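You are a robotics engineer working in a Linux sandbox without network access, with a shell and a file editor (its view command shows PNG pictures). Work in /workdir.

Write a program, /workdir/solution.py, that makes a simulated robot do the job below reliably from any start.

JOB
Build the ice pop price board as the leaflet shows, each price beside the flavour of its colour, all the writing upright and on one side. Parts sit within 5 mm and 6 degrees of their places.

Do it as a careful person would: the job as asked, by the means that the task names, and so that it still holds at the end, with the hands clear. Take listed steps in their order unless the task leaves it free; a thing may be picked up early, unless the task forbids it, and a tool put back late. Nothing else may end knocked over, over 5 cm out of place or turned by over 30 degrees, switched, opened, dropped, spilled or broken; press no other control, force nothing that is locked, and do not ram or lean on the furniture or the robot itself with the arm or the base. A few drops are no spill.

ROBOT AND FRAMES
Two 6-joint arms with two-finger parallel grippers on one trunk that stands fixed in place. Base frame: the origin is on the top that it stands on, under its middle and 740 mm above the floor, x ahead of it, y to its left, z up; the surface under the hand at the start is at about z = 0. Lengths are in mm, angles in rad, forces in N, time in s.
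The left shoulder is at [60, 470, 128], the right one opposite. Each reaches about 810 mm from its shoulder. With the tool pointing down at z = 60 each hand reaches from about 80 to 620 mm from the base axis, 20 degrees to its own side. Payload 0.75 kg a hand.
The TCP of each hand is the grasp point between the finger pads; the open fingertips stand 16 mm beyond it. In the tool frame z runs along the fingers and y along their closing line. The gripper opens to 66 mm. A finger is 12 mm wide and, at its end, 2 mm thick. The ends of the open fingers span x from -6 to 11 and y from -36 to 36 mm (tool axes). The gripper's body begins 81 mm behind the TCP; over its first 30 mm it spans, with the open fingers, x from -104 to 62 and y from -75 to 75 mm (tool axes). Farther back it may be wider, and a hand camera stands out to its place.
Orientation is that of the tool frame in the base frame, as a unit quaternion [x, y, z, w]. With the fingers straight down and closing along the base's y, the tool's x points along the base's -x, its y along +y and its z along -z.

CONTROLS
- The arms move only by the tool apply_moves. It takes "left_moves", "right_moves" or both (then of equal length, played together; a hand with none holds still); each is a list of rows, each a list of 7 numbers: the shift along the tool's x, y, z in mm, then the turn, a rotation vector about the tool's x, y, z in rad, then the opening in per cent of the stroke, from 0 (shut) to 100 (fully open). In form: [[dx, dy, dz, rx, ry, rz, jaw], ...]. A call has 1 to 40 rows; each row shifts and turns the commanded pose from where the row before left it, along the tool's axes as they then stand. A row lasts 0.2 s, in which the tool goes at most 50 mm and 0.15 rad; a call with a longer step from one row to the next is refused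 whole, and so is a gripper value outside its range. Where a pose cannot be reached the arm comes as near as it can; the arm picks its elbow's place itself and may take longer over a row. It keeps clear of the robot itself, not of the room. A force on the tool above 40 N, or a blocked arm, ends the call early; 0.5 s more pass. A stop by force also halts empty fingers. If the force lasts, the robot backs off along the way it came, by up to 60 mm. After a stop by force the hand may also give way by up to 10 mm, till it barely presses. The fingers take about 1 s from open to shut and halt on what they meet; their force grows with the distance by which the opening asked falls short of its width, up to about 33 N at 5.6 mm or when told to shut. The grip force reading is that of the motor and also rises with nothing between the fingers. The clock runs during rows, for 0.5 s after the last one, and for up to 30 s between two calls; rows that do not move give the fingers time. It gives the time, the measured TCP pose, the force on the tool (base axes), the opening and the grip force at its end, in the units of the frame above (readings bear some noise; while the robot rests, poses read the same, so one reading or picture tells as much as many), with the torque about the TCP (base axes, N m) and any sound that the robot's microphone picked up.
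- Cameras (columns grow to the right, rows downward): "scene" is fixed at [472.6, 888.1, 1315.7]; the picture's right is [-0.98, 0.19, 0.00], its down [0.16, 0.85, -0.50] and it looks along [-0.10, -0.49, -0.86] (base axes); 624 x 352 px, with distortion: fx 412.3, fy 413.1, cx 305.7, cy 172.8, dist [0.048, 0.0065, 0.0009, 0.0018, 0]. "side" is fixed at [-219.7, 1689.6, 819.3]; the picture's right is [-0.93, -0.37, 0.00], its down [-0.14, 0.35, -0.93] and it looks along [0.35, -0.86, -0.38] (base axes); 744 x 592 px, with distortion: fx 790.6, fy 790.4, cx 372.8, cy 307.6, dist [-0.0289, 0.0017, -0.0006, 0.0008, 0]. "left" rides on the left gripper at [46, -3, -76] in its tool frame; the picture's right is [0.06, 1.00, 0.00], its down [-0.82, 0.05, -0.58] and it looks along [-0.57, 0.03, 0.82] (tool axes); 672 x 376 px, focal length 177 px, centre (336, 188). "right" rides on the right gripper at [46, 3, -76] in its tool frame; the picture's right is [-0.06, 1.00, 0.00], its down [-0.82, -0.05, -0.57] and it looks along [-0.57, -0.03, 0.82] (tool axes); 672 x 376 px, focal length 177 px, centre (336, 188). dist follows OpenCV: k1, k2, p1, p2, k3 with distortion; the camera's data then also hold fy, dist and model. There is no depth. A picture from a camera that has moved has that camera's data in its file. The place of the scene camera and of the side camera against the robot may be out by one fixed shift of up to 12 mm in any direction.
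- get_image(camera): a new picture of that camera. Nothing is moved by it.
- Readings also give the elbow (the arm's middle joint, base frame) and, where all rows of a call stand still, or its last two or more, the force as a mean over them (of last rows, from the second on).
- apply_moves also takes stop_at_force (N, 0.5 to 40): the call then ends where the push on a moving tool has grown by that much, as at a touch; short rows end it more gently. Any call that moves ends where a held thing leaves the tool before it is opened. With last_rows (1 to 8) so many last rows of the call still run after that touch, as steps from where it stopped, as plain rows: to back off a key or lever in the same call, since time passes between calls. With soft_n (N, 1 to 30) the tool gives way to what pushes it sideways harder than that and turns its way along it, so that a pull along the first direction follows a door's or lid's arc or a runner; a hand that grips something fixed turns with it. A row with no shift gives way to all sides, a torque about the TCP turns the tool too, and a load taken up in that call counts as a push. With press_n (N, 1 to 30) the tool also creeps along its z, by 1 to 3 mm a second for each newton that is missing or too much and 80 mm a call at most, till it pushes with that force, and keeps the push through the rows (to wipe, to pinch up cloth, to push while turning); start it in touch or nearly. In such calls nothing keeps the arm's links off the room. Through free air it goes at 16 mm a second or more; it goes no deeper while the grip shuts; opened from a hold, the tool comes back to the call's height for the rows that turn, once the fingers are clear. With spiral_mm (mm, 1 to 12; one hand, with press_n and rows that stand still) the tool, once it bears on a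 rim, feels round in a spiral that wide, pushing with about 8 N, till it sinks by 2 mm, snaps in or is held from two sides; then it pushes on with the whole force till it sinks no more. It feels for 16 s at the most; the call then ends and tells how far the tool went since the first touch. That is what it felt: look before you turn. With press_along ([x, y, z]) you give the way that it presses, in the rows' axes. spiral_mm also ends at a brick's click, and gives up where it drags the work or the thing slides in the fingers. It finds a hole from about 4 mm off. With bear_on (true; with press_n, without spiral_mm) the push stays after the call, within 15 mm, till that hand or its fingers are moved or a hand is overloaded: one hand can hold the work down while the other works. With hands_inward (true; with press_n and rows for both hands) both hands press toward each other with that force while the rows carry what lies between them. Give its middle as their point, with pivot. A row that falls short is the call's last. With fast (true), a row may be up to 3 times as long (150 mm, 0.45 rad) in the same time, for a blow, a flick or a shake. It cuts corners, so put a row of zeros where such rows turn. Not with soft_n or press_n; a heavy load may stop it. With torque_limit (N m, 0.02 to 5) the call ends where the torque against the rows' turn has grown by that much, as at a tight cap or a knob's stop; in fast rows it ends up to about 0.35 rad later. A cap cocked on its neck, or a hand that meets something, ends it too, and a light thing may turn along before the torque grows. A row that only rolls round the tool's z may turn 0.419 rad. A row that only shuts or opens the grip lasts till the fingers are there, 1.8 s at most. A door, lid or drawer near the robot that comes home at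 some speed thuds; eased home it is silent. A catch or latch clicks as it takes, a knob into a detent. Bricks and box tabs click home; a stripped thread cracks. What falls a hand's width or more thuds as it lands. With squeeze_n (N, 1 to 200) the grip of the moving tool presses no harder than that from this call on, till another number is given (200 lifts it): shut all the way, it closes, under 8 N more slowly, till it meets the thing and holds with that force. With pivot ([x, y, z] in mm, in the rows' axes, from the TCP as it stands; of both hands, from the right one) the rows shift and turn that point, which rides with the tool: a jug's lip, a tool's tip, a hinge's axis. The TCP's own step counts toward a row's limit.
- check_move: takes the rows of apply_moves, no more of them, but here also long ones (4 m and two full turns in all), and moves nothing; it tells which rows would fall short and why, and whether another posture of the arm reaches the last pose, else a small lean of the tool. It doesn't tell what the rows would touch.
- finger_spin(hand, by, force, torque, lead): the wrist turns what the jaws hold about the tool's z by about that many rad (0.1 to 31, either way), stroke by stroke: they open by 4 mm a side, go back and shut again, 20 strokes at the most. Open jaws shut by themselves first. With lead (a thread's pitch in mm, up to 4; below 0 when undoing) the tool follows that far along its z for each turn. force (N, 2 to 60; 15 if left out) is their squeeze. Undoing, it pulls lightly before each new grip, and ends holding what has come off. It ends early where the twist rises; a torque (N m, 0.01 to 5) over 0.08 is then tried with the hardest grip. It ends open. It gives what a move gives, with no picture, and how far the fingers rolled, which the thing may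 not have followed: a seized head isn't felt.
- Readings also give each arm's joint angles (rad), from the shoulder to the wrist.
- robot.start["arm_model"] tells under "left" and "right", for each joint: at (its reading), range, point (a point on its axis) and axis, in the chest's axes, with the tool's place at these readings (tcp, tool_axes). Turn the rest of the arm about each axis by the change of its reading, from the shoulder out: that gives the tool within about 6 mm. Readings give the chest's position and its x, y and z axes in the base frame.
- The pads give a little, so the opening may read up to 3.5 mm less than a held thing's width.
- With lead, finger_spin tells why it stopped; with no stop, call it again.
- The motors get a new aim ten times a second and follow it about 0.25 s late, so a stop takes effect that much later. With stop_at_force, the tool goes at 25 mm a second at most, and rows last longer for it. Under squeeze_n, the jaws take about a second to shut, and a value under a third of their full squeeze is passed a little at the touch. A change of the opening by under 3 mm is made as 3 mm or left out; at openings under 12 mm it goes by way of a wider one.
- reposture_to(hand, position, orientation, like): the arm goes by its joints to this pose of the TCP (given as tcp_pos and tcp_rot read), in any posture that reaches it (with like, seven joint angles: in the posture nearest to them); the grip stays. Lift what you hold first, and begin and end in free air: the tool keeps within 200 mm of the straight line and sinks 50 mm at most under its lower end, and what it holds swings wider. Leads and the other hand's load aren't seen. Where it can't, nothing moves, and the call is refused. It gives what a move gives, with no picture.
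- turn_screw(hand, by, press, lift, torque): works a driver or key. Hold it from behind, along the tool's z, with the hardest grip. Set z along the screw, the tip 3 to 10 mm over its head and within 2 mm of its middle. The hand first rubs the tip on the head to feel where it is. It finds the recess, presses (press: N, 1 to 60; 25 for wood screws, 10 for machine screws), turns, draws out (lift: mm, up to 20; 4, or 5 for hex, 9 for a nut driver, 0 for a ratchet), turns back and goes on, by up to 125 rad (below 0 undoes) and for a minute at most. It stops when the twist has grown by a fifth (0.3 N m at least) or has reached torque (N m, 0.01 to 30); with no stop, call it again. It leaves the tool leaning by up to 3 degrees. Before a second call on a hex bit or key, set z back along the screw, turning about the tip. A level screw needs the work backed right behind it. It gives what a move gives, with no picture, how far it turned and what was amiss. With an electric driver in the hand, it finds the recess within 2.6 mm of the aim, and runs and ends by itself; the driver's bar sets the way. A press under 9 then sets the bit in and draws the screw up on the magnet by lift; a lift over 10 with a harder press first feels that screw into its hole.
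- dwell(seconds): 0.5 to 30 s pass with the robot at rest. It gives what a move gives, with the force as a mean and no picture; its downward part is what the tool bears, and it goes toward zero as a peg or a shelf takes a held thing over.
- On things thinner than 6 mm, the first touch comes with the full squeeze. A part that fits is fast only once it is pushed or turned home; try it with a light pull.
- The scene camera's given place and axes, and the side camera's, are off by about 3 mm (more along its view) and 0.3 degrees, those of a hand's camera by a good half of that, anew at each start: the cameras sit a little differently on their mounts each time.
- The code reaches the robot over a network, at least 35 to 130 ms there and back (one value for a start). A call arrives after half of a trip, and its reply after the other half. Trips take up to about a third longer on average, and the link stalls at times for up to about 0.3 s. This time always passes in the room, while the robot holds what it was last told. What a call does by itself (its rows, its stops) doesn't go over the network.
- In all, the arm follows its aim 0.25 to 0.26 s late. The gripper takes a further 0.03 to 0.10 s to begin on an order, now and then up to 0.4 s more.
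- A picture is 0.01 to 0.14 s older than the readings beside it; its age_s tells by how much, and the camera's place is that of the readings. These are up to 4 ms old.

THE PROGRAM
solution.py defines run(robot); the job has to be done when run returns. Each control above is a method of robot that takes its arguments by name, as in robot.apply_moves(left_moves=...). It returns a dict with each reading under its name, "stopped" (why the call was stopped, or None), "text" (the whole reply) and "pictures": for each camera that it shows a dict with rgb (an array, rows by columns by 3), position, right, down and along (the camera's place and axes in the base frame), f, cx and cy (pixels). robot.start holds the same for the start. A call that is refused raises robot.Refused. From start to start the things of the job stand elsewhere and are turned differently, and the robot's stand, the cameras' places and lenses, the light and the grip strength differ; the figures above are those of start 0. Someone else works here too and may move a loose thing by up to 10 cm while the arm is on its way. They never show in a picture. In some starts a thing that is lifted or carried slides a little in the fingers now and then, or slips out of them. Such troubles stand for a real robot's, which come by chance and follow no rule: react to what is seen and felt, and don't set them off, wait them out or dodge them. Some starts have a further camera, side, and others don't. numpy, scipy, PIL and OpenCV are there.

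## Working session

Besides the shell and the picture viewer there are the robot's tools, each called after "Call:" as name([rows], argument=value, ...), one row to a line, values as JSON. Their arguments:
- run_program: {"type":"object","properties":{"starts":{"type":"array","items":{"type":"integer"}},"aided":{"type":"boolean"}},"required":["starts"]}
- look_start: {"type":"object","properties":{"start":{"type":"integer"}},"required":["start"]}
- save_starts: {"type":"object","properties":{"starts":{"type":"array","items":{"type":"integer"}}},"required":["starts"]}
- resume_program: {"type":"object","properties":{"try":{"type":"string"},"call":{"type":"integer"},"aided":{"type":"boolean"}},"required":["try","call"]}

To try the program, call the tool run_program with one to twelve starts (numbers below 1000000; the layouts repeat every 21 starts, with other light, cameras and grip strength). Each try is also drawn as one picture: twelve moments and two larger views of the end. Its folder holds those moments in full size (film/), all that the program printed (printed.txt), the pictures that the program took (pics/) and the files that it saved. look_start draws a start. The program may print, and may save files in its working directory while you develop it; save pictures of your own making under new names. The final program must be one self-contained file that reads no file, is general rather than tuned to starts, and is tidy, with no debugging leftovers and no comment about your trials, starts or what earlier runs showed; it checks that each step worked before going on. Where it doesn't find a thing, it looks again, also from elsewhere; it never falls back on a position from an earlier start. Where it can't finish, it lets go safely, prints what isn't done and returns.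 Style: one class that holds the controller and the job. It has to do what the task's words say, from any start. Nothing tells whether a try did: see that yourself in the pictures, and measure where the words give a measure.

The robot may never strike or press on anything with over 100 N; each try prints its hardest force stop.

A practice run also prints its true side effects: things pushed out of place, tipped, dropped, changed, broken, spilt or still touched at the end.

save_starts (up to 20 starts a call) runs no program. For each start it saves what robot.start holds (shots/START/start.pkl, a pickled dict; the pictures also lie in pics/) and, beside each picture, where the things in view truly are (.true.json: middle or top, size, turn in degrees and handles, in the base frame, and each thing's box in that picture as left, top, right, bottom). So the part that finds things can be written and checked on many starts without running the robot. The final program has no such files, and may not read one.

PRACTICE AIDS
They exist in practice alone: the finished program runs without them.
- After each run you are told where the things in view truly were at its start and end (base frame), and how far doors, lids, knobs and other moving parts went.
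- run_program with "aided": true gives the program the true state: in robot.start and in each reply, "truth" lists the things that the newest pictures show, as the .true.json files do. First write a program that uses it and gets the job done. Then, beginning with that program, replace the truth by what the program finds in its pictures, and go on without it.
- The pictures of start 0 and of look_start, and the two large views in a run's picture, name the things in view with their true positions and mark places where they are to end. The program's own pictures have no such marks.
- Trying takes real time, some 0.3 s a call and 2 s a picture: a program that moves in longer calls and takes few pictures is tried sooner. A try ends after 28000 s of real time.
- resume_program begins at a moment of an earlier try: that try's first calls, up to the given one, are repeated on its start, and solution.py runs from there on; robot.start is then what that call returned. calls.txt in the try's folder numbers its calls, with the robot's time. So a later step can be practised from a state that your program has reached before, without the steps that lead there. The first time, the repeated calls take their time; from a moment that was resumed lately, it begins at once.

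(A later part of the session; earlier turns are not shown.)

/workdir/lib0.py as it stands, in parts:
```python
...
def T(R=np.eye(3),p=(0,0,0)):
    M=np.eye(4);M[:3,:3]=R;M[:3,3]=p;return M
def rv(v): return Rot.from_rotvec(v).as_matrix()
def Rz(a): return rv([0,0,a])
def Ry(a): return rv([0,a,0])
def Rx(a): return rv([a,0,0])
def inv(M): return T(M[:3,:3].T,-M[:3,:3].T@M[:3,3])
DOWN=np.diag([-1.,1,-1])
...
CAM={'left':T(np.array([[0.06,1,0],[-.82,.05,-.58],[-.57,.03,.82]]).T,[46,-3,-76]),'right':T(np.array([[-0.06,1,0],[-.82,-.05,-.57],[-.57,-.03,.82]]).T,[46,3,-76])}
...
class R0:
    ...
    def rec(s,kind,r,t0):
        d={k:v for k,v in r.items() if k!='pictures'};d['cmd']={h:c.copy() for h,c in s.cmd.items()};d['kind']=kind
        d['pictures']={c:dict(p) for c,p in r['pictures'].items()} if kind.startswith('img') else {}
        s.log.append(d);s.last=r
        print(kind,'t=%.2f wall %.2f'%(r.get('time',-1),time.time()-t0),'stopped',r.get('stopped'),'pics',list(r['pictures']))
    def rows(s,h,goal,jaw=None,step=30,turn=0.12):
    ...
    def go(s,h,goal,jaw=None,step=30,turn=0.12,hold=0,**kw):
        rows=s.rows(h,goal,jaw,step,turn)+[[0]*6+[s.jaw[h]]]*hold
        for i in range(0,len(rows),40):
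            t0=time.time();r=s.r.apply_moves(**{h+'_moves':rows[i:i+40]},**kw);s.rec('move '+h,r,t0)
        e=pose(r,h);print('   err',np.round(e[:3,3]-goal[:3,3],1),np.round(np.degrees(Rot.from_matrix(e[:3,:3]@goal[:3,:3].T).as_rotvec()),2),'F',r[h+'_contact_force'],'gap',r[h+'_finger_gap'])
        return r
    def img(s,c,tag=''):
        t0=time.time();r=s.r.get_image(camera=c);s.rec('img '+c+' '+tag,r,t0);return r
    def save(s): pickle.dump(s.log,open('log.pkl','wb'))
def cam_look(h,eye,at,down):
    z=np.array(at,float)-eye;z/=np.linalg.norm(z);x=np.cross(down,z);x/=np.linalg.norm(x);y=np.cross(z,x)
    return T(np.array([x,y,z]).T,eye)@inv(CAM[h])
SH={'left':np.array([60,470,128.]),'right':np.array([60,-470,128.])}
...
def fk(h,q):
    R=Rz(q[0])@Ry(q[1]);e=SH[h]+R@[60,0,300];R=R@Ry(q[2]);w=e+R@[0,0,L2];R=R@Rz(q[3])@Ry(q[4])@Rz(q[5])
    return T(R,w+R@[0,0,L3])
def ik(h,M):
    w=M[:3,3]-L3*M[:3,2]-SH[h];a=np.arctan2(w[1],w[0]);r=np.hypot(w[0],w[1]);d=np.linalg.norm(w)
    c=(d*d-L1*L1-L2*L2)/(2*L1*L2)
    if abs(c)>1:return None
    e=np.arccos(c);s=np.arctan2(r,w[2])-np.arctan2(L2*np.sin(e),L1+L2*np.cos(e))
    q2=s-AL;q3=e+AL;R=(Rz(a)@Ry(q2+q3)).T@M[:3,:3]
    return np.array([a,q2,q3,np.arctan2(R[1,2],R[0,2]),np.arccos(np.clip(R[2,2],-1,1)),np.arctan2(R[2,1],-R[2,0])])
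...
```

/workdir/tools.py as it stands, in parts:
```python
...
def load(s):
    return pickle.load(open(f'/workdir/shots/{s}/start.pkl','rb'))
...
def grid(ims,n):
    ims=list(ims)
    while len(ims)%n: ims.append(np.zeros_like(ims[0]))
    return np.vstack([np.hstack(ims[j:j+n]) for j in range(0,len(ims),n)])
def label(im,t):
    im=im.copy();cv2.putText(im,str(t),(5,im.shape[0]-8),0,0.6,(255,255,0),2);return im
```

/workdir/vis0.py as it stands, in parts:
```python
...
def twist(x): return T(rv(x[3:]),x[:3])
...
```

View /workdir/v/a.png

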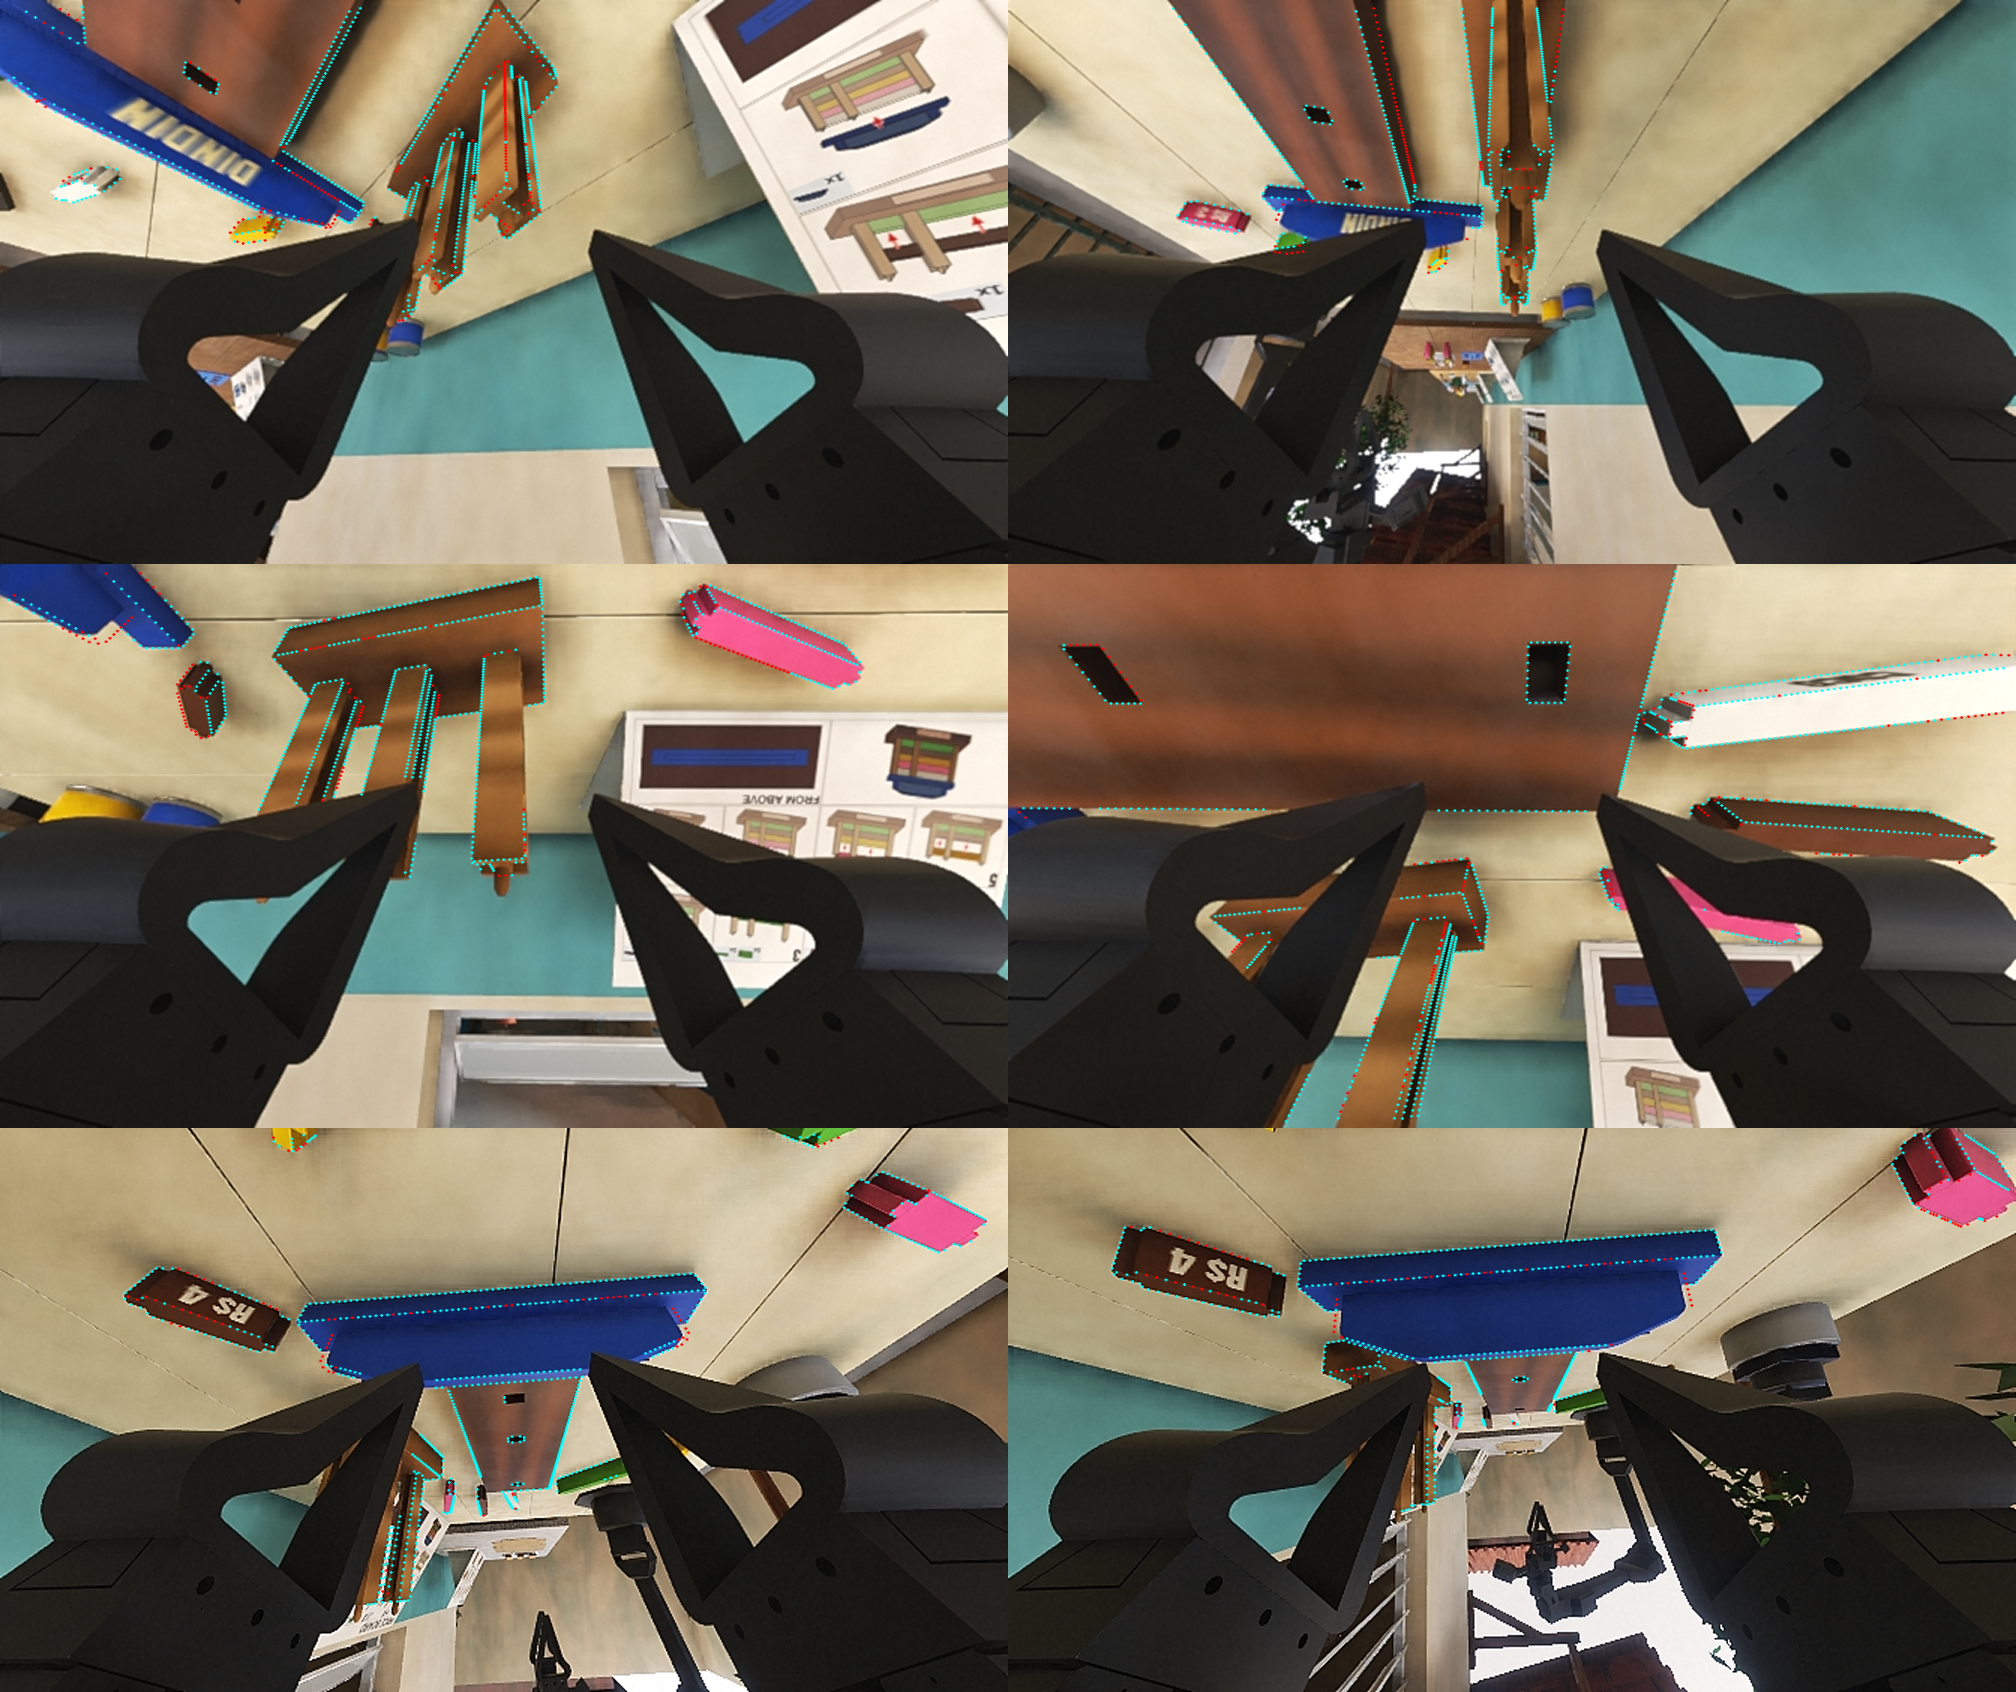

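```bash
cd /workdir; cat > a4.py <<'E'
from tools import *
from vis0 import *
from scipy.optimize import least_squares
np.set_printoptions(precision=1,suppress=True,linewidth=200)
F,OB,D=pickle.load(open('fits2.pkl','rb'))
def frames(h,q):
    R=Rz(q[0]);ax=[R[:,2],R[:,1],R[:,1]];s=SH[h];R=R@Ry(q[1]);e=s+R@[60,0,300];R=R@Ry(q[2]);w=e+R@[0,0,L2];ax.append(R[:,2]);R=R@Rz(q[3]);ax.append(R[:,1]);R=R@Ry(q[4]);ax.append(R[:,2]);R=R@Rz(q[5])
    return np.array(ax),np.array([s,s,e,w,w,w]),R
def torque(h,q):
    ax,pt,R=frames(h,q);s,e,w=pt[1],pt[2],pt[3]
    ms=[(.8,s+.7*(e-s),2),(.85,e+.55*(w-e),3),(.95,w+R@[-8,0,75],6)]
    t=np.zeros(6)
    for m,p,n in ms:
        for j in range(n):t[j]+=np.cross(p-pt[j],[0,0,-9.81*m])@ax[j]/1000
    return t
def err(A,B):
    E=inv(A)@B;return np.r_[E[:3,3],Rot.from_matrix(E[:3,:3]).as_rotvec()*300]
for run in('003_start1','003_start4','003_start18'):
  for h in('left','right'):
    G=[f for f in F if f['run']==run and f['hand']==h and 'cal' in f['kind']]
    mount=inv(G[0]['H0'])@G[0]['C0'];tq=[torque(h,f['q']) for f in G]
    print(run,h,len(G),'mount',mount[:3,3],np.degrees(Rot.from_matrix(CAM[h][:3,:3].T@mount[:3,:3]).as_rotvec()).round(2))
    L=pickle.load(open(f'runs/{run}/log.pkl','rb'))
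    sg=[np.tanh((f['q']-ik(h,f['cmd']))/.003) for f in G]
    for name,use in(('off',[0,0,0,0]),('+sag',[1,0,0,0]),('+tool',[1,1,0,0]),('+base',[1,1,1,0]),('+back',[1,1,1,1])):
        pr=np.r_[[.05]*6,np.array([.02]*6)*(use[0]+1e-6),[1.5]*3,[.003]*3,np.r_[[3]*3,[.05]*3]*(use[1]+1e-6),[1,1,.01],np.r_[[2,.01,.01]]*(use[2]+1e-6),np.array([.01]*6)*(use[3]+1e-6)]
        def res(x):
            x=x*pr
            B=T(rv([x[28],x[29],x[26]]),[x[24],x[25],x[27]]);B=T(np.eye(3),[300,0,0])@B@T(np.eye(3),[-300,0,0])
            return np.array([err(B@fk(h,f['q']+x[:6]+x[6:12]*t+x[30:36]*s_)@twist(x[18:24])@mount@twist(x[12:18]),f['C']) for f,t,s_ in zip(G,tq,sg)])
        r=least_squares(lambda x:np.r_[res(x).ravel()/.7,x],np.zeros(len(pr)),loss='soft_l1');x=r.x*pr
        print('  %-6s'%name,np.sqrt((res(r.x)**2).mean(0)),'off',x[:6]*1000,'sag',x[6:12]*1000,'mt',x[12:15],x[15:18]*1000, *(['tool',x[18:21],x[21:24]*1000] if use[1] else []),*(['base',x[27],x[28:30]*1000] if use[2] else []),*(['back',x[30:]*1000] if use[3] else []))
E
time python3 a4.py
```

```text
003_start1 left 22 mount [ 46.3  -2.6 -75.7] [-0.2  0.   0.1]
  off    [1.5 1.1 0.5 0.6 1.2 0.7] off [ 1.6  2.5 -6.1  9.  15.4 59.8] sag [-0.  0.  0.  0. -0.  0.] mt [-0.1  1.7 -0.3] [-1.4  1.2  1. ]
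  +sag   [1.6 1.  0.5 0.5 0.7 0.5] off [ 2.8  3.9 25.4  3.7 15.5 62. ] sag [-0.  -0.3 -7.3 15.7  1.4  4.9] mt [-0.1  1.8 -0.5] [-1.3  1.6  1.3]
  +tool  [1.6 1.  0.5 0.5 0.7 0.5] off [ 2.9  3.9 25.9  3.7 15.4 31.1] sag [-0.  -0.3 -7.4 15.8  1.2  4.8] mt [ 0.   0.4 -0.1] [-0.1 -0.   0.1] tool [-1.   0.1 -1.3] [-2.2 -1.2 31.1]
  +base  [1.1 0.6 0.4 0.5 0.5 0.4] off [-4.2  0.5 -0.9 11.8 10.9 33.6] sag [ 0.  -0.2 -1.   3.4 -1.2 -2.1] mt [-0.   0.2  0.1] [-0.1 -0.1  0.1] tool [-1.1 -0.1 -0.2] [-2.8 -0.5 33.6] base 0.08437878016664588 [-0.1 11.6]
  +back  [1.  0.6 0.4 0.5 0.6 0.3] off [-4.   0.6  0.5 12.6 10.6 33.7] sag [ 0.  -0.2 -1.3  2.4 -0.1  0.6] mt [-0.   0.2  0.1] [-0.1 -0.1  0.1] tool [-1.1 -0.  -0.2] [-2.9 -0.4 33.7] base 0.4704045619079476 [-0.6 11.7] back [-1.  -1.7 -1.4 -0.3 -0.3  0.7]
003_start1 right 22 mount [ 45.3   2.9 -76.2] [-0.4 -0.2  0. ]
  off    [1.6 1.2 1.  0.7 0.6 0.6] off [-20.6  -5.   -6.9  82.4 -11.6  -1.7] sag [-0.  0. -0.  0.  0. -0.] mt [-1.4 -2.  -6. ] [ 2.9 -0.3  0. ]
  +sag   [1.1 0.8 1.1 0.7 0.7 0.7] off [-24.3  -5.6  71.   86.8  -9.3  -7.7] sag [ -0.   -0.2 -17.2   8.8  -2.1  -6.2] mt [-1.1 -1.8 -6.1] [ 2.3 -0.6 -0.2]
  +tool  [1.1 0.8 1.1 0.7 0.7 0.7] off [-24.2  -5.6  70.4  86.8  -9.4  -4. ] sag [ -0.   -0.2 -17.    8.8  -2.   -6.2] mt [-0.2 -0.2 -0.9] [ 0.1 -0.1 -0. ] tool [ 4.6 -0.7 -3.2] [ 0.4  2.4 -3.6]
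  +base  [0.4 0.4 0.4 0.3 0.3 0.5] off [-14.4  -4.3 -16.4  75.7  -9.1  -6.6] sag [-0.   0.2  1.4  5.4  3.4  1.5] mt [-0.1 -0.2 -0.9] [ 0.1 -0.  -0. ] tool [ 4.4 -0.3 -2.5] [ 1.1  2.4 -6.4] base 1.2538134902585427 [ 8.5 12.8]
  +back  [0.4 0.4 0.3 0.3 0.3 0.4] off [-14.8  -4.3 -14.5  75.8  -8.8  -6.5] sag [ 0.   0.2  0.9  4.8  4.7 -0.3] mt [-0.1 -0.2 -0.8] [ 0.1 -0.  -0. ] tool [ 4.4 -0.3 -2.4] [ 1.1  2.5 -6.3] base 1.2825012699685254 [ 8.7 12.3] back [-0.2 -0.2 -0.1 -0.9  0.3 -0.9]
003_start4 left 22 mount [ 46.3  -2.6 -75.6] [-0.   0.1  0.2]
  off    [0.5 0.6 0.4 0.6 0.6 0.6] off [ -2.7  -0.9  -3.3  20.3  15.2 -15.7] sag [-0.  0. -0.  0.  0.  0.] mt [ 0.3 -1.2 -5.2] [-1.3 -1.  -0.8]
  +sag   [0.5 0.5 0.4 0.4 0.4 0.5] off [ -1.7  -1.5  15.8  16.7  15.1 -14.7] sag [ 0.  -0.1 -4.3 11.3  2.3  0.7] mt [ 0.3 -1.2 -5.3] [-1.2 -0.5 -0.5]
  +tool  [0.5 0.5 0.4 0.4 0.4 0.5] off [-1.7 -1.5 15.9 16.7 15.1 -7.4] sag [ 0.  -0.1 -4.3 11.2  2.3  0.6] mt [ 0.  -0.1 -0.9] [ 0.1  0.  -0. ] tool [ 3.3 -0.  -3.1] [ 0.6 -1.4 -7.4]
  +base  [0.3 0.4 0.2 0.2 0.3 0.4] off [-7.5 -3.3 -4.2 22.7 12.4 -5.8] sag [-0.   0.1  0.2  2.4  1.8 -8.1] mt [ 0.  -0.2 -0.8] [ 0.1  0.  -0. ] tool [ 3.3 -0.1 -2.6] [ 0.3 -0.8 -5.8] base -0.3948388058882383 [-0.3  8. ]
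  +back  [0.3 0.4 0.3 0.2 0.3 0.4] off [-7.1 -3.2 -5.1 22.9 12.9 -5.9] sag [-0.   0.1  0.3  1.5  1.3 -8.7] mt [ 0.  -0.2 -0.8] [ 0.1  0.  -0. ] tool [ 3.3 -0.1 -2.6] [ 0.3 -0.7 -5.8] base -0.39932057391250697 [-0.4  7.7] back [-0.5 -0.1 -0.1 -0.5 -0.2 -0.5]
003_start4 right 22 mount [ 45.4   2.6 -76.1] [-0.3 -0.   0.1]
  off    [0.4 0.3 0.4 0.3 0.4 0.3] off [-5.8 -2.8  1.5  5.7  6.9 47.9] sag [ 0.  0. -0.  0. -0.  0.] mt [-0.4 -2.  -0.5] [-2.2 -2.8 -1.3]
  +sag   [0.4 0.3 0.4 0.3 0.4 0.3] off [-6.3 -3.  17.6  6.5  7.1 47.1] sag [ 0.  -0.  -3.6  2.1  0.8  1. ] mt [-0.4 -2.  -0.5] [-2.3 -2.8 -1.3]
  +tool  [0.4 0.3 0.4 0.3 0.4 0.3] off [-6.3 -3.  17.8  6.5  7.1 23.7] sag [-0.  -0.  -3.6  2.1  0.8  1.1] mt [-0.1 -0.3 -0.1] [ 0.1 -0.1  0.1] tool [ 1.4 -0.4  0.5] [ 3.3 -2.2 23.8]
  +base  [0.3 0.2 0.3 0.2 0.3 0.2] off [-4.  -3.1 -5.5  3.9  6.9 23. ] sag [0.  0.  1.5 0.6 0.5 2.8] mt [-0.1 -0.4 -0. ] [ 0.1 -0.1  0.1] tool [ 1.4 -0.3  0.7] [ 3.5 -2.3 23. ] base 0.10926988399780721 [1.3 3.5]
  +back  [0.3 0.2 0.3 0.2 0.3 0.2] off [-3.  -3.  -5.7  4.4  7.1 22.8] sag [ 0.   0.   1.5  0.9 -0.   1.7] mt [-0.1 -0.4 -0. ] [ 0.1 -0.1  0.1] tool [ 1.4 -0.3  0.7] [ 3.5 -2.4 22.9] base 0.02838078797486067 [0.9 3.2] back [-1.5 -0.5 -0.  -0.2 -0.1 -0.2]
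003_start18 left 22 mount [ 45.9  -2.7 -76.1] [-0.3  0.1  0.2]
  off    [0.6 0.7 0.6 0.4 0.6 0.7] off [ 18.    1.8  -2.3 -28.6  31.   -7.2] sag [-0. -0.  0. -0.  0. -0.] mt [-0.3  1.  -2.6] [ 2.9 -2.4 -1.4]
  +sag   [0.5 0.6 0.5 0.3 0.6 0.6] off [ 17.3   2.  -19.9 -25.   30.9  -7.6] sag [ 0.   0.   4.2 -9.2 -7.2 13.1] mt [-0.4  1.1 -2.8] [ 2.9 -2.7 -1.5]
  +tool  [0.5 0.6 0.6 0.3 0.6 0.6] off [ 17.1   2.  -19.9 -25.   30.6  -3.6] sag [ 0.   0.   4.3 -9.3 -7.6 12.6] mt [-0.1  0.1 -0.5] [-0. -0. -0.] tool [ 0.7 -0.5 -2.4] [ 3.3  2.8 -3.6]
  +base  [0.5 0.6 0.6 0.3 0.6 0.5] off [ 17.4   1.5 -17.5 -25.5  28.5  -2.7] sag [-0.   0.1  4.4 -8.2 -9.7  6.4] mt [-0.1  0.1 -0.4] [-0. -0. -0.] tool [ 0.7 -0.5 -1.7] [ 3.   2.9 -2.7] base 1.1801884173801596 [0.5 0.7]
  +back  [0.5 0.6 0.5 0.3 0.3 0.5] off [ 18.7   1.8 -21.7 -26.4  31.1  -3.3] sag [ 0.   0.1  4.8 -8.8 -9.9  2.5] mt [-0.1  0.1 -0.4] [-0. -0. -0.] tool [ 0.7 -0.5 -1.8] [ 3.1  3.  -3.3] base 0.4248446484584809 [ 0.8 -0.4] back [-0.2  0.3 -0.2 -1.  -0.  -2.6]
003_start18 right 22 mount [ 45.2   2.5 -76.5] [-0.3 -0.  -0.1]
  off    [0.4 0.4 0.5 0.4 0.5 0.6] off [  7.    1.4   0.9 -26.8   6.  -11.9] sag [-0. -0.  0. -0.  0. -0.] mt [ 1.3 -1.1 -3.7] [-4.1  2.5  1.1]
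  +sag   [0.3 0.4 0.3 0.4 0.4 0.4] off [  7.9   0.9 -35.3 -28.2   6.1 -10.3] sag [ 0.   0.2  8.4 -4.2 -3.5 16.2] mt [ 1.2 -1.2 -3.7] [-4.1  2.6  1.2]
  +tool  [0.3 0.4 0.3 0.4 0.4 0.4] off [  8.    0.9 -35.4 -28.3   6.1  -5.3] sag [ 0.   0.2  8.4 -4.3 -3.7 15.8] mt [ 0.3 -0.1 -0.7] [ 0.   0.1 -0. ] tool [ 2.2  1.3 -2.1] [-2.6 -4.4 -5.4]
  +base  [0.3 0.3 0.3 0.4 0.4 0.5] off [  6.1   1.  -21.6 -26.    5.3  -5. ] sag [-0.   0.2  5.6 -2.5 -4.3 11. ] mt [ 0.3 -0.2 -0.6] [ 0.1  0.1 -0. ] tool [ 2.2  1.2 -1.8] [-2.7 -4.3 -5.1] base 0.6446255213761544 [-1.1 -2.5]
  +back  [0.3 0.3 0.2 0.4 0.3 0.4] off [  5.8   1.2 -20.1 -26.2   5.5  -5.2] sag [ 0.   0.2  5.1 -3.4 -3.2  5.9] mt [ 0.3 -0.2 -0.6] [ 0.1  0.1 -0. ] tool [ 2.2  1.3 -1.7] [-2.7 -4.4 -5.3] base 0.9361400882849239 [-0.6 -2.9] back [-0.6 -0.4  0.  -0.9  0.1 -1.2]
real	0m31.265s
user	0m31.077s
sys	0m0.311s
```

```bash
cd /workdir; cat > e3.py <<'E'
CAL={'left':dict(off=[-4.2,0.5,-5.5,11.8,10.9,33.6],tool=[-1.1,-0.1,-0.2,-.0028,-.0005,.0336],base=[0,0,0.1,-.0001,.0116,0]),'right':dict(off=[-14.4,-4.3,-10.4,75.7,-9.1,-6.6],tool=[4.4,-0.3,-2.5,.0011,.0024,-.0064],base=[0,0,1.2,.0085,.0128,0])}
def tw(x): return T(rv(x[3:]),x[:3])
def toread(h,M):
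    c=CAL[h];B=T(np.eye(3),[300,0,0])@tw(c['base'])@T(np.eye(3),[-300,0,0])
    return fk(h,ik(h,inv(B)@M@inv(tw(c['tool'])))-np.array(c['off'])/1000)
def run(robot):
    s=R0(robot)
    P=lambda x,y,z,yaw=0,tilt=0:T(Rz(np.radians(yaw))@DOWN@Ry(np.radians(tilt)),[x,y,z])
    def gj(h,M):
        M=toread(h,M);q0=ik(h,s.cmd[h]);q1=ik(h,M);n=int(np.ceil(np.abs(q1-q0).max()/0.08));rows=[]
        for i in range(1,n+1): rows+=s.rows(h,fk(h,q0+(q1-q0)*i/n),step=49,turn=0.149)
        for i in range(0,len(rows),40):
            t0=time.time();r=robot.apply_moves(**{h+'_moves':rows[i:i+40]});s.rec('move '+h,r,t0)
        s.go(h,M)
    def gl(h,M,**kw): return s.go(h,toread(h,M),**kw)
    def look(h,eye,at,tag):
        eye=np.array(eye,float);M=cam_look(h,eye,at,[0,0,1])@CAM[h]@T(Rx(-0.42))@inv(CAM[h])
        q=ik(h,M)
        print('look',tag,None if q is None else q.round(2))
        if q is None or not -1<q[4]<2.15 or abs(q[5])>2.9:return
        gj(h,M);s.img(h,tag)
    for h,y in(('left',1),('right',-1)):
        M=P(280,y*300,290);t0=time.time();r=robot.reposture_to(hand=h,position=M[:3,3].tolist(),orientation=Rot.from_matrix(M[:3,:3]).as_quat().tolist());s.cmd[h]=M;s.rec('rep',r,t0);print(r['text']);s.go(h,M)
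    look('right',[250,-280,330],[0,0,100],'mast')
    look('right',[120,-280,330],[-50,0,150],'mast')
    look('right',[330,-275,140],[454,-275,0],'head')
    gj('right',P(280,-300,290))
    for yaw,jaw in((0,100),(0,36),(-90,100),(-90,36),(-180,100),(-45,100)):
        gj('left',P(250,100,150,yaw));s.go('left',s.cmd['left'],jaw=jaw,hold=3)
        look('right',[250,-130,300],[250,100,220],'grip')
    look('right',[250,-250,380],[250,100,300],'grip')
    gj('right',P(280,-300,290));gj('left',P(300,200,290,-45))
    G=lambda z,back=0:P(526.4,103,z,-25,-30)@T(np.eye(3),[0,0,-back])
    gj('left',G(200,70));s.go('left',s.cmd['left'],jaw=66,hold=3);s.img('left','pre')
    gl('left',G(180),step=15);s.img('left','at');gl('left',G(180),jaw=0,hold=3);s.img('left','shut')
    gl('left',G(235),step=8);s.img('left','lift')
    gl('left',P(330,100,260,-25,-30),step=20);s.img('left','held')
    look('right',[300,-20,190],[330,100,90],'tenon')
    gl('left',P(330,100,340,-25,-30),step=20);s.img('left','held')
    look('right',[290,0,220],[330,100,175],'tenon')
    gl('left',P(330,100,340,-90,-30),step=20);s.img('left','held');s.img('right','tenon')
    gl('left',P(330,100,340,-60,-60),step=20);s.img('left','held');s.img('right','tenon')
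    gl('left',P(330,100,340,-60,-30),step=20)
    gj('right',P(280,-250,290))
    gl('left',P(300,173,235,0,-30),step=20);s.img('left','held')
    gl('left',P(300,173,218,0,-30),step=20);s.img('left','held')
    r=gl('left',P(300,173,195,0,-30),step=5,stop_at_force=8);print(r['text']);s.img('left','held')
    for i in range(2):s.go('left',s.cmd['left'])
    r=robot.apply_moves(left_moves=[[0]*7]*3,press_n=8,spiral_mm=5,press_along=(s.cmd['left'][:3,:3].T@[0,0,-1]).tolist());s.rec('spiral',r,time.time());print(r['text'])
    for i in range(2):s.go('left',s.cmd['left'])
    s.go('left',s.cmd['left'],jaw=66,hold=3)
    s.go('left',s.cmd['left']@T(np.eye(3),[0,0,-80]));s.img('left','after');gj('left',P(280,300,290))
    gj('right',P(454,-275,160,93));s.img('right','head');s.go('right',s.cmd['right'],jaw=60,hold=3)
    gl('right',P(454,-275,62,93),step=15);gl('right',P(454,-275,62,93),jaw=0,hold=3);s.img('right','head')
    gl('right',P(454,-275,250,93),step=15);s.img('right','head')
    gl('right',P(300,-150,300,90),step=15)
    gl('right',T(Rz(0)@Rx(0)@Ry(0),[0,0,0])@P(300,-100,330,90,-40),step=15);s.img('right','head')
    s.go('left',s.cmd['left'],jaw=100,hold=3)
    look('left',[300,230,330],[300,-50,300],'under')
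    gl('right',T(np.eye(3),[0,0,0])@T(Rx(np.radians(70)),[300,-50,330])@P(0,0,0,0,0),step=15,turn=.06)
    s.img('left','under')
    look('left',[280,150,370],[300,0,310],'under')
    s.img('scene');s.img('side')
    s.save()
E
(cat lib0.py; echo "
import sys,io
_p=print
def print(*a): _p(*a,file=open('log.txt','a'))
"; cat e3.py) > solution.py
```

```text
(no output)
```

Call:
run_program(starts=[1], aided=true)

```text
start 1: the program ran to its end; ended at 175 s after 119 calls; force stops 0; side effects: none; picture: runs/004_start1/film.png
truly, at the start (base frame, mm): price board foot middle [300.0, 42.0, 20.0], turned -90.0 degrees; grooved post middle [526.0, 102.0, 110.0], turned -115.0 degrees; grooved post middle [496.0, 39.0, 110.0], turned -115.0 degrees; grooved post middle [466.0, -24.0, 110.0], turned -115.0 degrees; coconut slat middle [306.0, 372.0, 16.0], turned -81.0 degrees; white price tile middle [306.0, -348.0, 16.0], turned 99.0 degrees; strawberry slat middle [477.0, 292.0, 16.0], turned -92.0 degrees; pink price tile middle [95.0, -204.0, 16.0], turned 101.0 degrees; mango slat middle [230.0, 392.0, 16.0], turned 89.0 degrees; yellow price tile middle [572.0, -329.0, 16.0], turned 109.0 degrees; chocolate slat middle [397.0, 322.0, 16.0], turned 95.0 degrees; brown price tile middle [172.0, -150.0, 16.0], turned 85.0 degrees; lime slat middle [63.0, 135.0, 16.0], turned 77.0 degrees; green price tile middle [363.0, -234.0, 16.0], turned -153.0 degrees; headboard middle [454.0, -275.0, 39.0], turned -87.0 degrees; post block middle [496.0, 39.0, 19.0], turned -115.0 degrees
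truly, at the end (base frame, mm): price board foot middle [300.0, 42.0, 20.0], turned -90.0 degrees; grooved post middle [388.0, 190.0, 42.0], turned -90.0 degrees; grooved post middle [496.0, 39.0, 110.0], turned -115.0 degrees; grooved post middle [466.0, -24.0, 110.0], turned -115.0 degrees; coconut slat middle [306.0, 372.0, 16.0], turned -81.0 degrees; white price tile middle [306.0, -348.0, 16.0], turned 99.0 degrees; strawberry slat middle [477.0, 292.0, 16.0], turned -92.0 degrees; pink price tile middle [95.0, -204.0, 16.0], turned 101.0 degrees; mango slat middle [230.0, 392.0, 16.0], turned 89.0 degrees; yellow price tile middle [572.0, -329.0, 16.0], turned 109.0 degrees; chocolate slat middle [397.0, 322.0, 16.0], turned 95.0 degrees; brown price tile middle [172.0, -150.0, 16.0], turned 85.0 degrees; lime slat middle [63.0, 135.0, 16.0], turned 77.0 degrees; green price tile middle [363.0, -234.0, 16.0], turned -153.0 degrees; headboard middle [441.0, -274.0, 39.0], turned -85.0 degrees; post block middle [496.0, 39.0, 19.0], turned -115.0 degrees
```

```bash
cd /workdir; grep -v "^img\|^move\|^left_\|^right_\|chest" runs/004_start1/log.txt | cut -c1-170 | tail -75; python3 -c "
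from tools import *
L=pickle.load(open('runs/004_start1/log.pkl','rb'))
ims=[label(p['rgb'],'%d %s'%(i,d['kind'][4:])) for i,d in enumerate(L) for c,p in d['pictures'].items() if c in('left','right')]
print(len(ims))
save('a',grid(ims[:15],3));save('b',grid(ims[15:],3))
"
```

```text
   err [ -1.1   1.  -12.3] [-1.27  1.4   0.25] F [-1.2, 0.0, -2.5] gap 66.0
   err [ -4.3   6.8 -10.1] [ 1.2   0.56 -0.22] F [-1.9, 3.7, -0.5] gap 66.0
   err [ -4.3   6.8 -10.1] [ 1.2   0.56 -0.22] F [-2.0, 3.8, -0.7] gap 66.0
look grip [ 0.93 -0.13  1.81  0.88  0.73 -1.15]
   err [ 2.  -2.4 -3.3] [-0.56  0.34 -0.42] F [0.9, 0.0, 1.8] gap 66.0
   err [ -4.3   6.8 -10.1] [ 1.2   0.56 -0.22] F [-1.1, 3.0, -0.4] gap 66.0
   err [ -4.7   6.  -10.4] [ 1.08  0.67 -0.11] F [-2.1, 3.0, -1.6] gap 24.4
look grip [ 0.93 -0.13  1.81  0.88  0.73 -1.15]
   err [ 2.  -2.5 -3.3] [-0.56  0.34 -0.42] F [0.3, 0.5, 1.2] gap 66.0
   err [-3.2  3.3 -8.8] [ 1.2   0.58 -0.1 ] F [-2.7, 2.4, -1.0] gap 24.4
   err [-2.9  3.5 -8.8] [ 1.37  0.42 -0.1 ] F [-1.0, 2.6, -1.4] gap 65.9
look grip [ 0.93 -0.13  1.81  0.88  0.73 -1.15]
   err [ 2.  -2.4 -3.4] [-0.6   0.31 -0.35] F [0.9, -0.6, 1.6] gap 66.0
   err [-2.9  3.5 -8.8] [ 1.37  0.42 -0.1 ] F [-1.0, 2.5, -1.2] gap 65.9
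   err [-3.1  3.4 -8.8] [ 1.2   0.58 -0.26] F [-0.8, 1.5, -0.5] gap 23.6
look grip [ 0.93 -0.13  1.81  0.88  0.73 -1.15]
   err [ 2.  -2.4 -3.4] [-0.6   0.31 -0.35] F [1.1, 0.0, 1.6] gap 66.0
   err [-1.2  2.6 -7.4] [0.88 0.39 0.47] F [-0.8, 1.3, -0.3] gap 23.6
   err [-1.6  3.2 -7.7] [1.11 0.39 0.36] F [-1.5, 2.6, -1.4] gap 66.0
look grip [ 0.93 -0.13  1.81  0.88  0.73 -1.15]
   err [ 1.9 -2.4 -3.4] [-0.75  0.3  -0.36] F [0.5, 0.0, 1.6] gap 66.0
   err [-0.6  1.1 -8.3] [ 1.1   0.55 -0.45] F [0.2, -0.6, -0.1] gap 66.0
   err [-0.6  1.1 -8.3] [ 1.1   0.55 -0.45] F [0.4, -0.3, 0.9] gap 66.0
look grip [ 0.93 -0.13  1.81  0.88  0.73 -1.15]
   err [ 1.9 -2.4 -3.5] [-0.75  0.3  -0.36] F [0.7, -0.1, 1.5] gap 66.0
look grip [ 0.58 -0.42  1.84  1.02  1.12 -1.22]
   err [ 2.1  2.2 -6.8] [-1.25  0.62 -0.03] F [1.1, 3.7, 1.3] gap 66.0
   err [-2.9 -3.  -6.9] [-0.57  0.92 -0.17] F [-1.4, -1.9, -3.5] gap 66.0
   err [  2.4  -2.7 -13.1] [1.88 1.56 0.18] F [-0.6, -0.9, -2.4] gap 66.0
   err [ -2.4   3.6 -13.1] [ 1.13  1.34 -0.29] F [-4.2, 3.1, -2.8] gap 66.0
   err [ -1.5   2.9 -12.5] [ 1.06  1.13 -0.16] F [-3.1, 2.5, -1.7] gap 44.0
   err [-2.4 -0.3 -7.1] [ 0.51  0.5  -0.4 ] F [0.6, -1.0, 2.3] gap 44.0
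   err [ -2.2   0.8 -11. ] [ 0.68  1.1  -0.15] F [0.0, 0.9, 1.7] gap 25.1
   err [ -2.1   1.9 -14.4] [1.05 1.53 0.15] F [-4.5, 4.1, -2.1] gap 25.1
   err [  1.   -0.7 -14.2] [ 1.3   0.95 -0.05] F [2.0, -3.2, -0.9] gap 25.1
look tenon [ 1.06  0.41  1.38  0.27  0.68 -0.48]
   err [ 18.1 -12.8  -5.5] [-0.9   0.84 -3.  ] F [0.1, -14.1, 2.4] gap 66.0
   err [  0.8   3.3 -11.8] [1.09 1.07 0.77] F [-1.8, 2.9, -3.9] gap 25.1
look tenon [ 1.1   0.33  1.47  0.2   0.37 -0.29]
   err [  1.3   0.7 -22.9] [-2.12  0.85 -0.11] F [2.1, 4.0, 0.2] gap 66.0
   err [ -1.3   1.5 -10. ] [1.39 0.93 0.24] F [-2.7, 2.9, -3.9] gap 25.1
   err [ -0.4  -2.7 -14.5] [ 1.79  1.89 -0.56] F [1.1, -2.1, 1.5] gap 25.2
   err [  1.1   3.7 -10.7] [ 1.04  0.77 -0.21] F [-2.0, 3.6, -3.5] gap 25.1
   err [ 1.1  4.8 -6.5] [-0.71  0.89  0.51] F [2.4, 2.6, 1.2] gap 66.0
   err [ 1.7 -0.4 -8.1] [ 0.65  0.89 -0.11] F [0.6, -1.6, 0.0] gap 25.1
   err [ 0.7  1.7 -6.2] [0.54 0.78 0.29] F [1.0, -2.5, 0.7] gap 25.1
   err [3.8 1.3 6.2] [ 0.13 -0.56  0.16] F [0.8, -0.2, 0.7] gap 25.1
time: 117.0
left joints allow a turn about the tool's z of: [4.363, -1.571]
stopped in row 5 (left hand): the force on the tool changed by as much as was asked; the commanded pose now lies on the row's line, as far along as the tool got
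   err [3.8 1.3 6.2] [ 0.13 -0.56  0.16] F [0.2, 0.0, 0.3] gap 25.1
   err [3.8 1.3 6.2] [ 0.13 -0.56  0.16] F [-0.1, -0.5, 1.3] gap 25.1
spiral t=128.00 wall 0.00 stopped stopped in row 3 (left hand): it sank and bears again, or is held from two sides; the commanded pose is now the measured one pics []
time: 128.0
left joints allow a turn about the tool's z of: [4.363, -1.571]
the left tool went since the first touch: [6.1, 2.0, -5.6]
stopped in row 3 (left hand): it sank and bears again, or is held from two sides; the commanded pose is now the measured one
   err [11.6  1.7  0.4] [-0.91 -1.54  1.08] F [1.2, -1.2, 1.4] gap 25.1
   err [11.6  1.7  0.4] [-0.91 -1.54  1.08] F [-0.2, -1.2, 0.9] gap 25.1
   err [11.6  1.3  0.4] [-0.94 -1.54  1.19] F [2.0, -2.0, 0.0] gap 43.1
   err [ 9.6  5.6 -7.8] [-0.31 -1.52  1.48] F [0.0, -0.6, -1.6] gap 43.1
   err [ 4.5  1.8 -8.8] [-0.79 -0.93  1.08] F [-0.3, -0.3, -2.2] gap 43.1
   err [-2.6  5.5 -9.6] [-1.    1.45  0.63] F [-4.8, -0.6, -0.3] gap 66.0
   err [-2.6  5.5 -9.7] [-1.    1.45  0.63] F [-4.6, -0.5, -0.8] gap 40.0
   err [ 1.4  7.  -5.4] [-0.47  0.49  0.6 ] F [0.0, -0.3, 1.4] gap 40.0
   err [ 1.4  7.  -6.2] [-0.48  0.49  0.69] F [0.5, 1.0, -0.2] gap 7.4
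   err [  1.3   5.9 -13.8] [-1.    1.62  0.63] F [2.4, 1.0, 0.6] gap 0.0
   err [  2.1   3.3 -17.5] [-2.26  1.67  0.86] F [-1.2, -1.6, -2.6] gap 0.0
   err [  0.7   7.5 -16.5] [-2.41  1.29  0.72] F [2.3, 3.6, 2.9] gap 0.0
   err [ 4.3  1.5 -8.7] [-1.02 -0.83  1.08] F [0.2, -0.5, 0.8] gap 66.0
look under [-0.51 -0.27  1.92 -1.27  1.06  1.55]
   err [ 5.8  2.2 -7. ] [-0.3  -1.05  0.86] F [2.2, -1.1, 1.8] gap 66.0
   err [  3.9   4.9 -19.1] [-2.12  1.15  0.86] F [3.4, 2.4, 1.0] gap 0.0
look under [-0.86 -0.12  1.55 -0.63  0.9   0.83]
   err [ 9.7  6.  -7.9] [-0.26 -0.88  1.12] F [-2.3, 2.6, -1.4] gap 66.0
33
```

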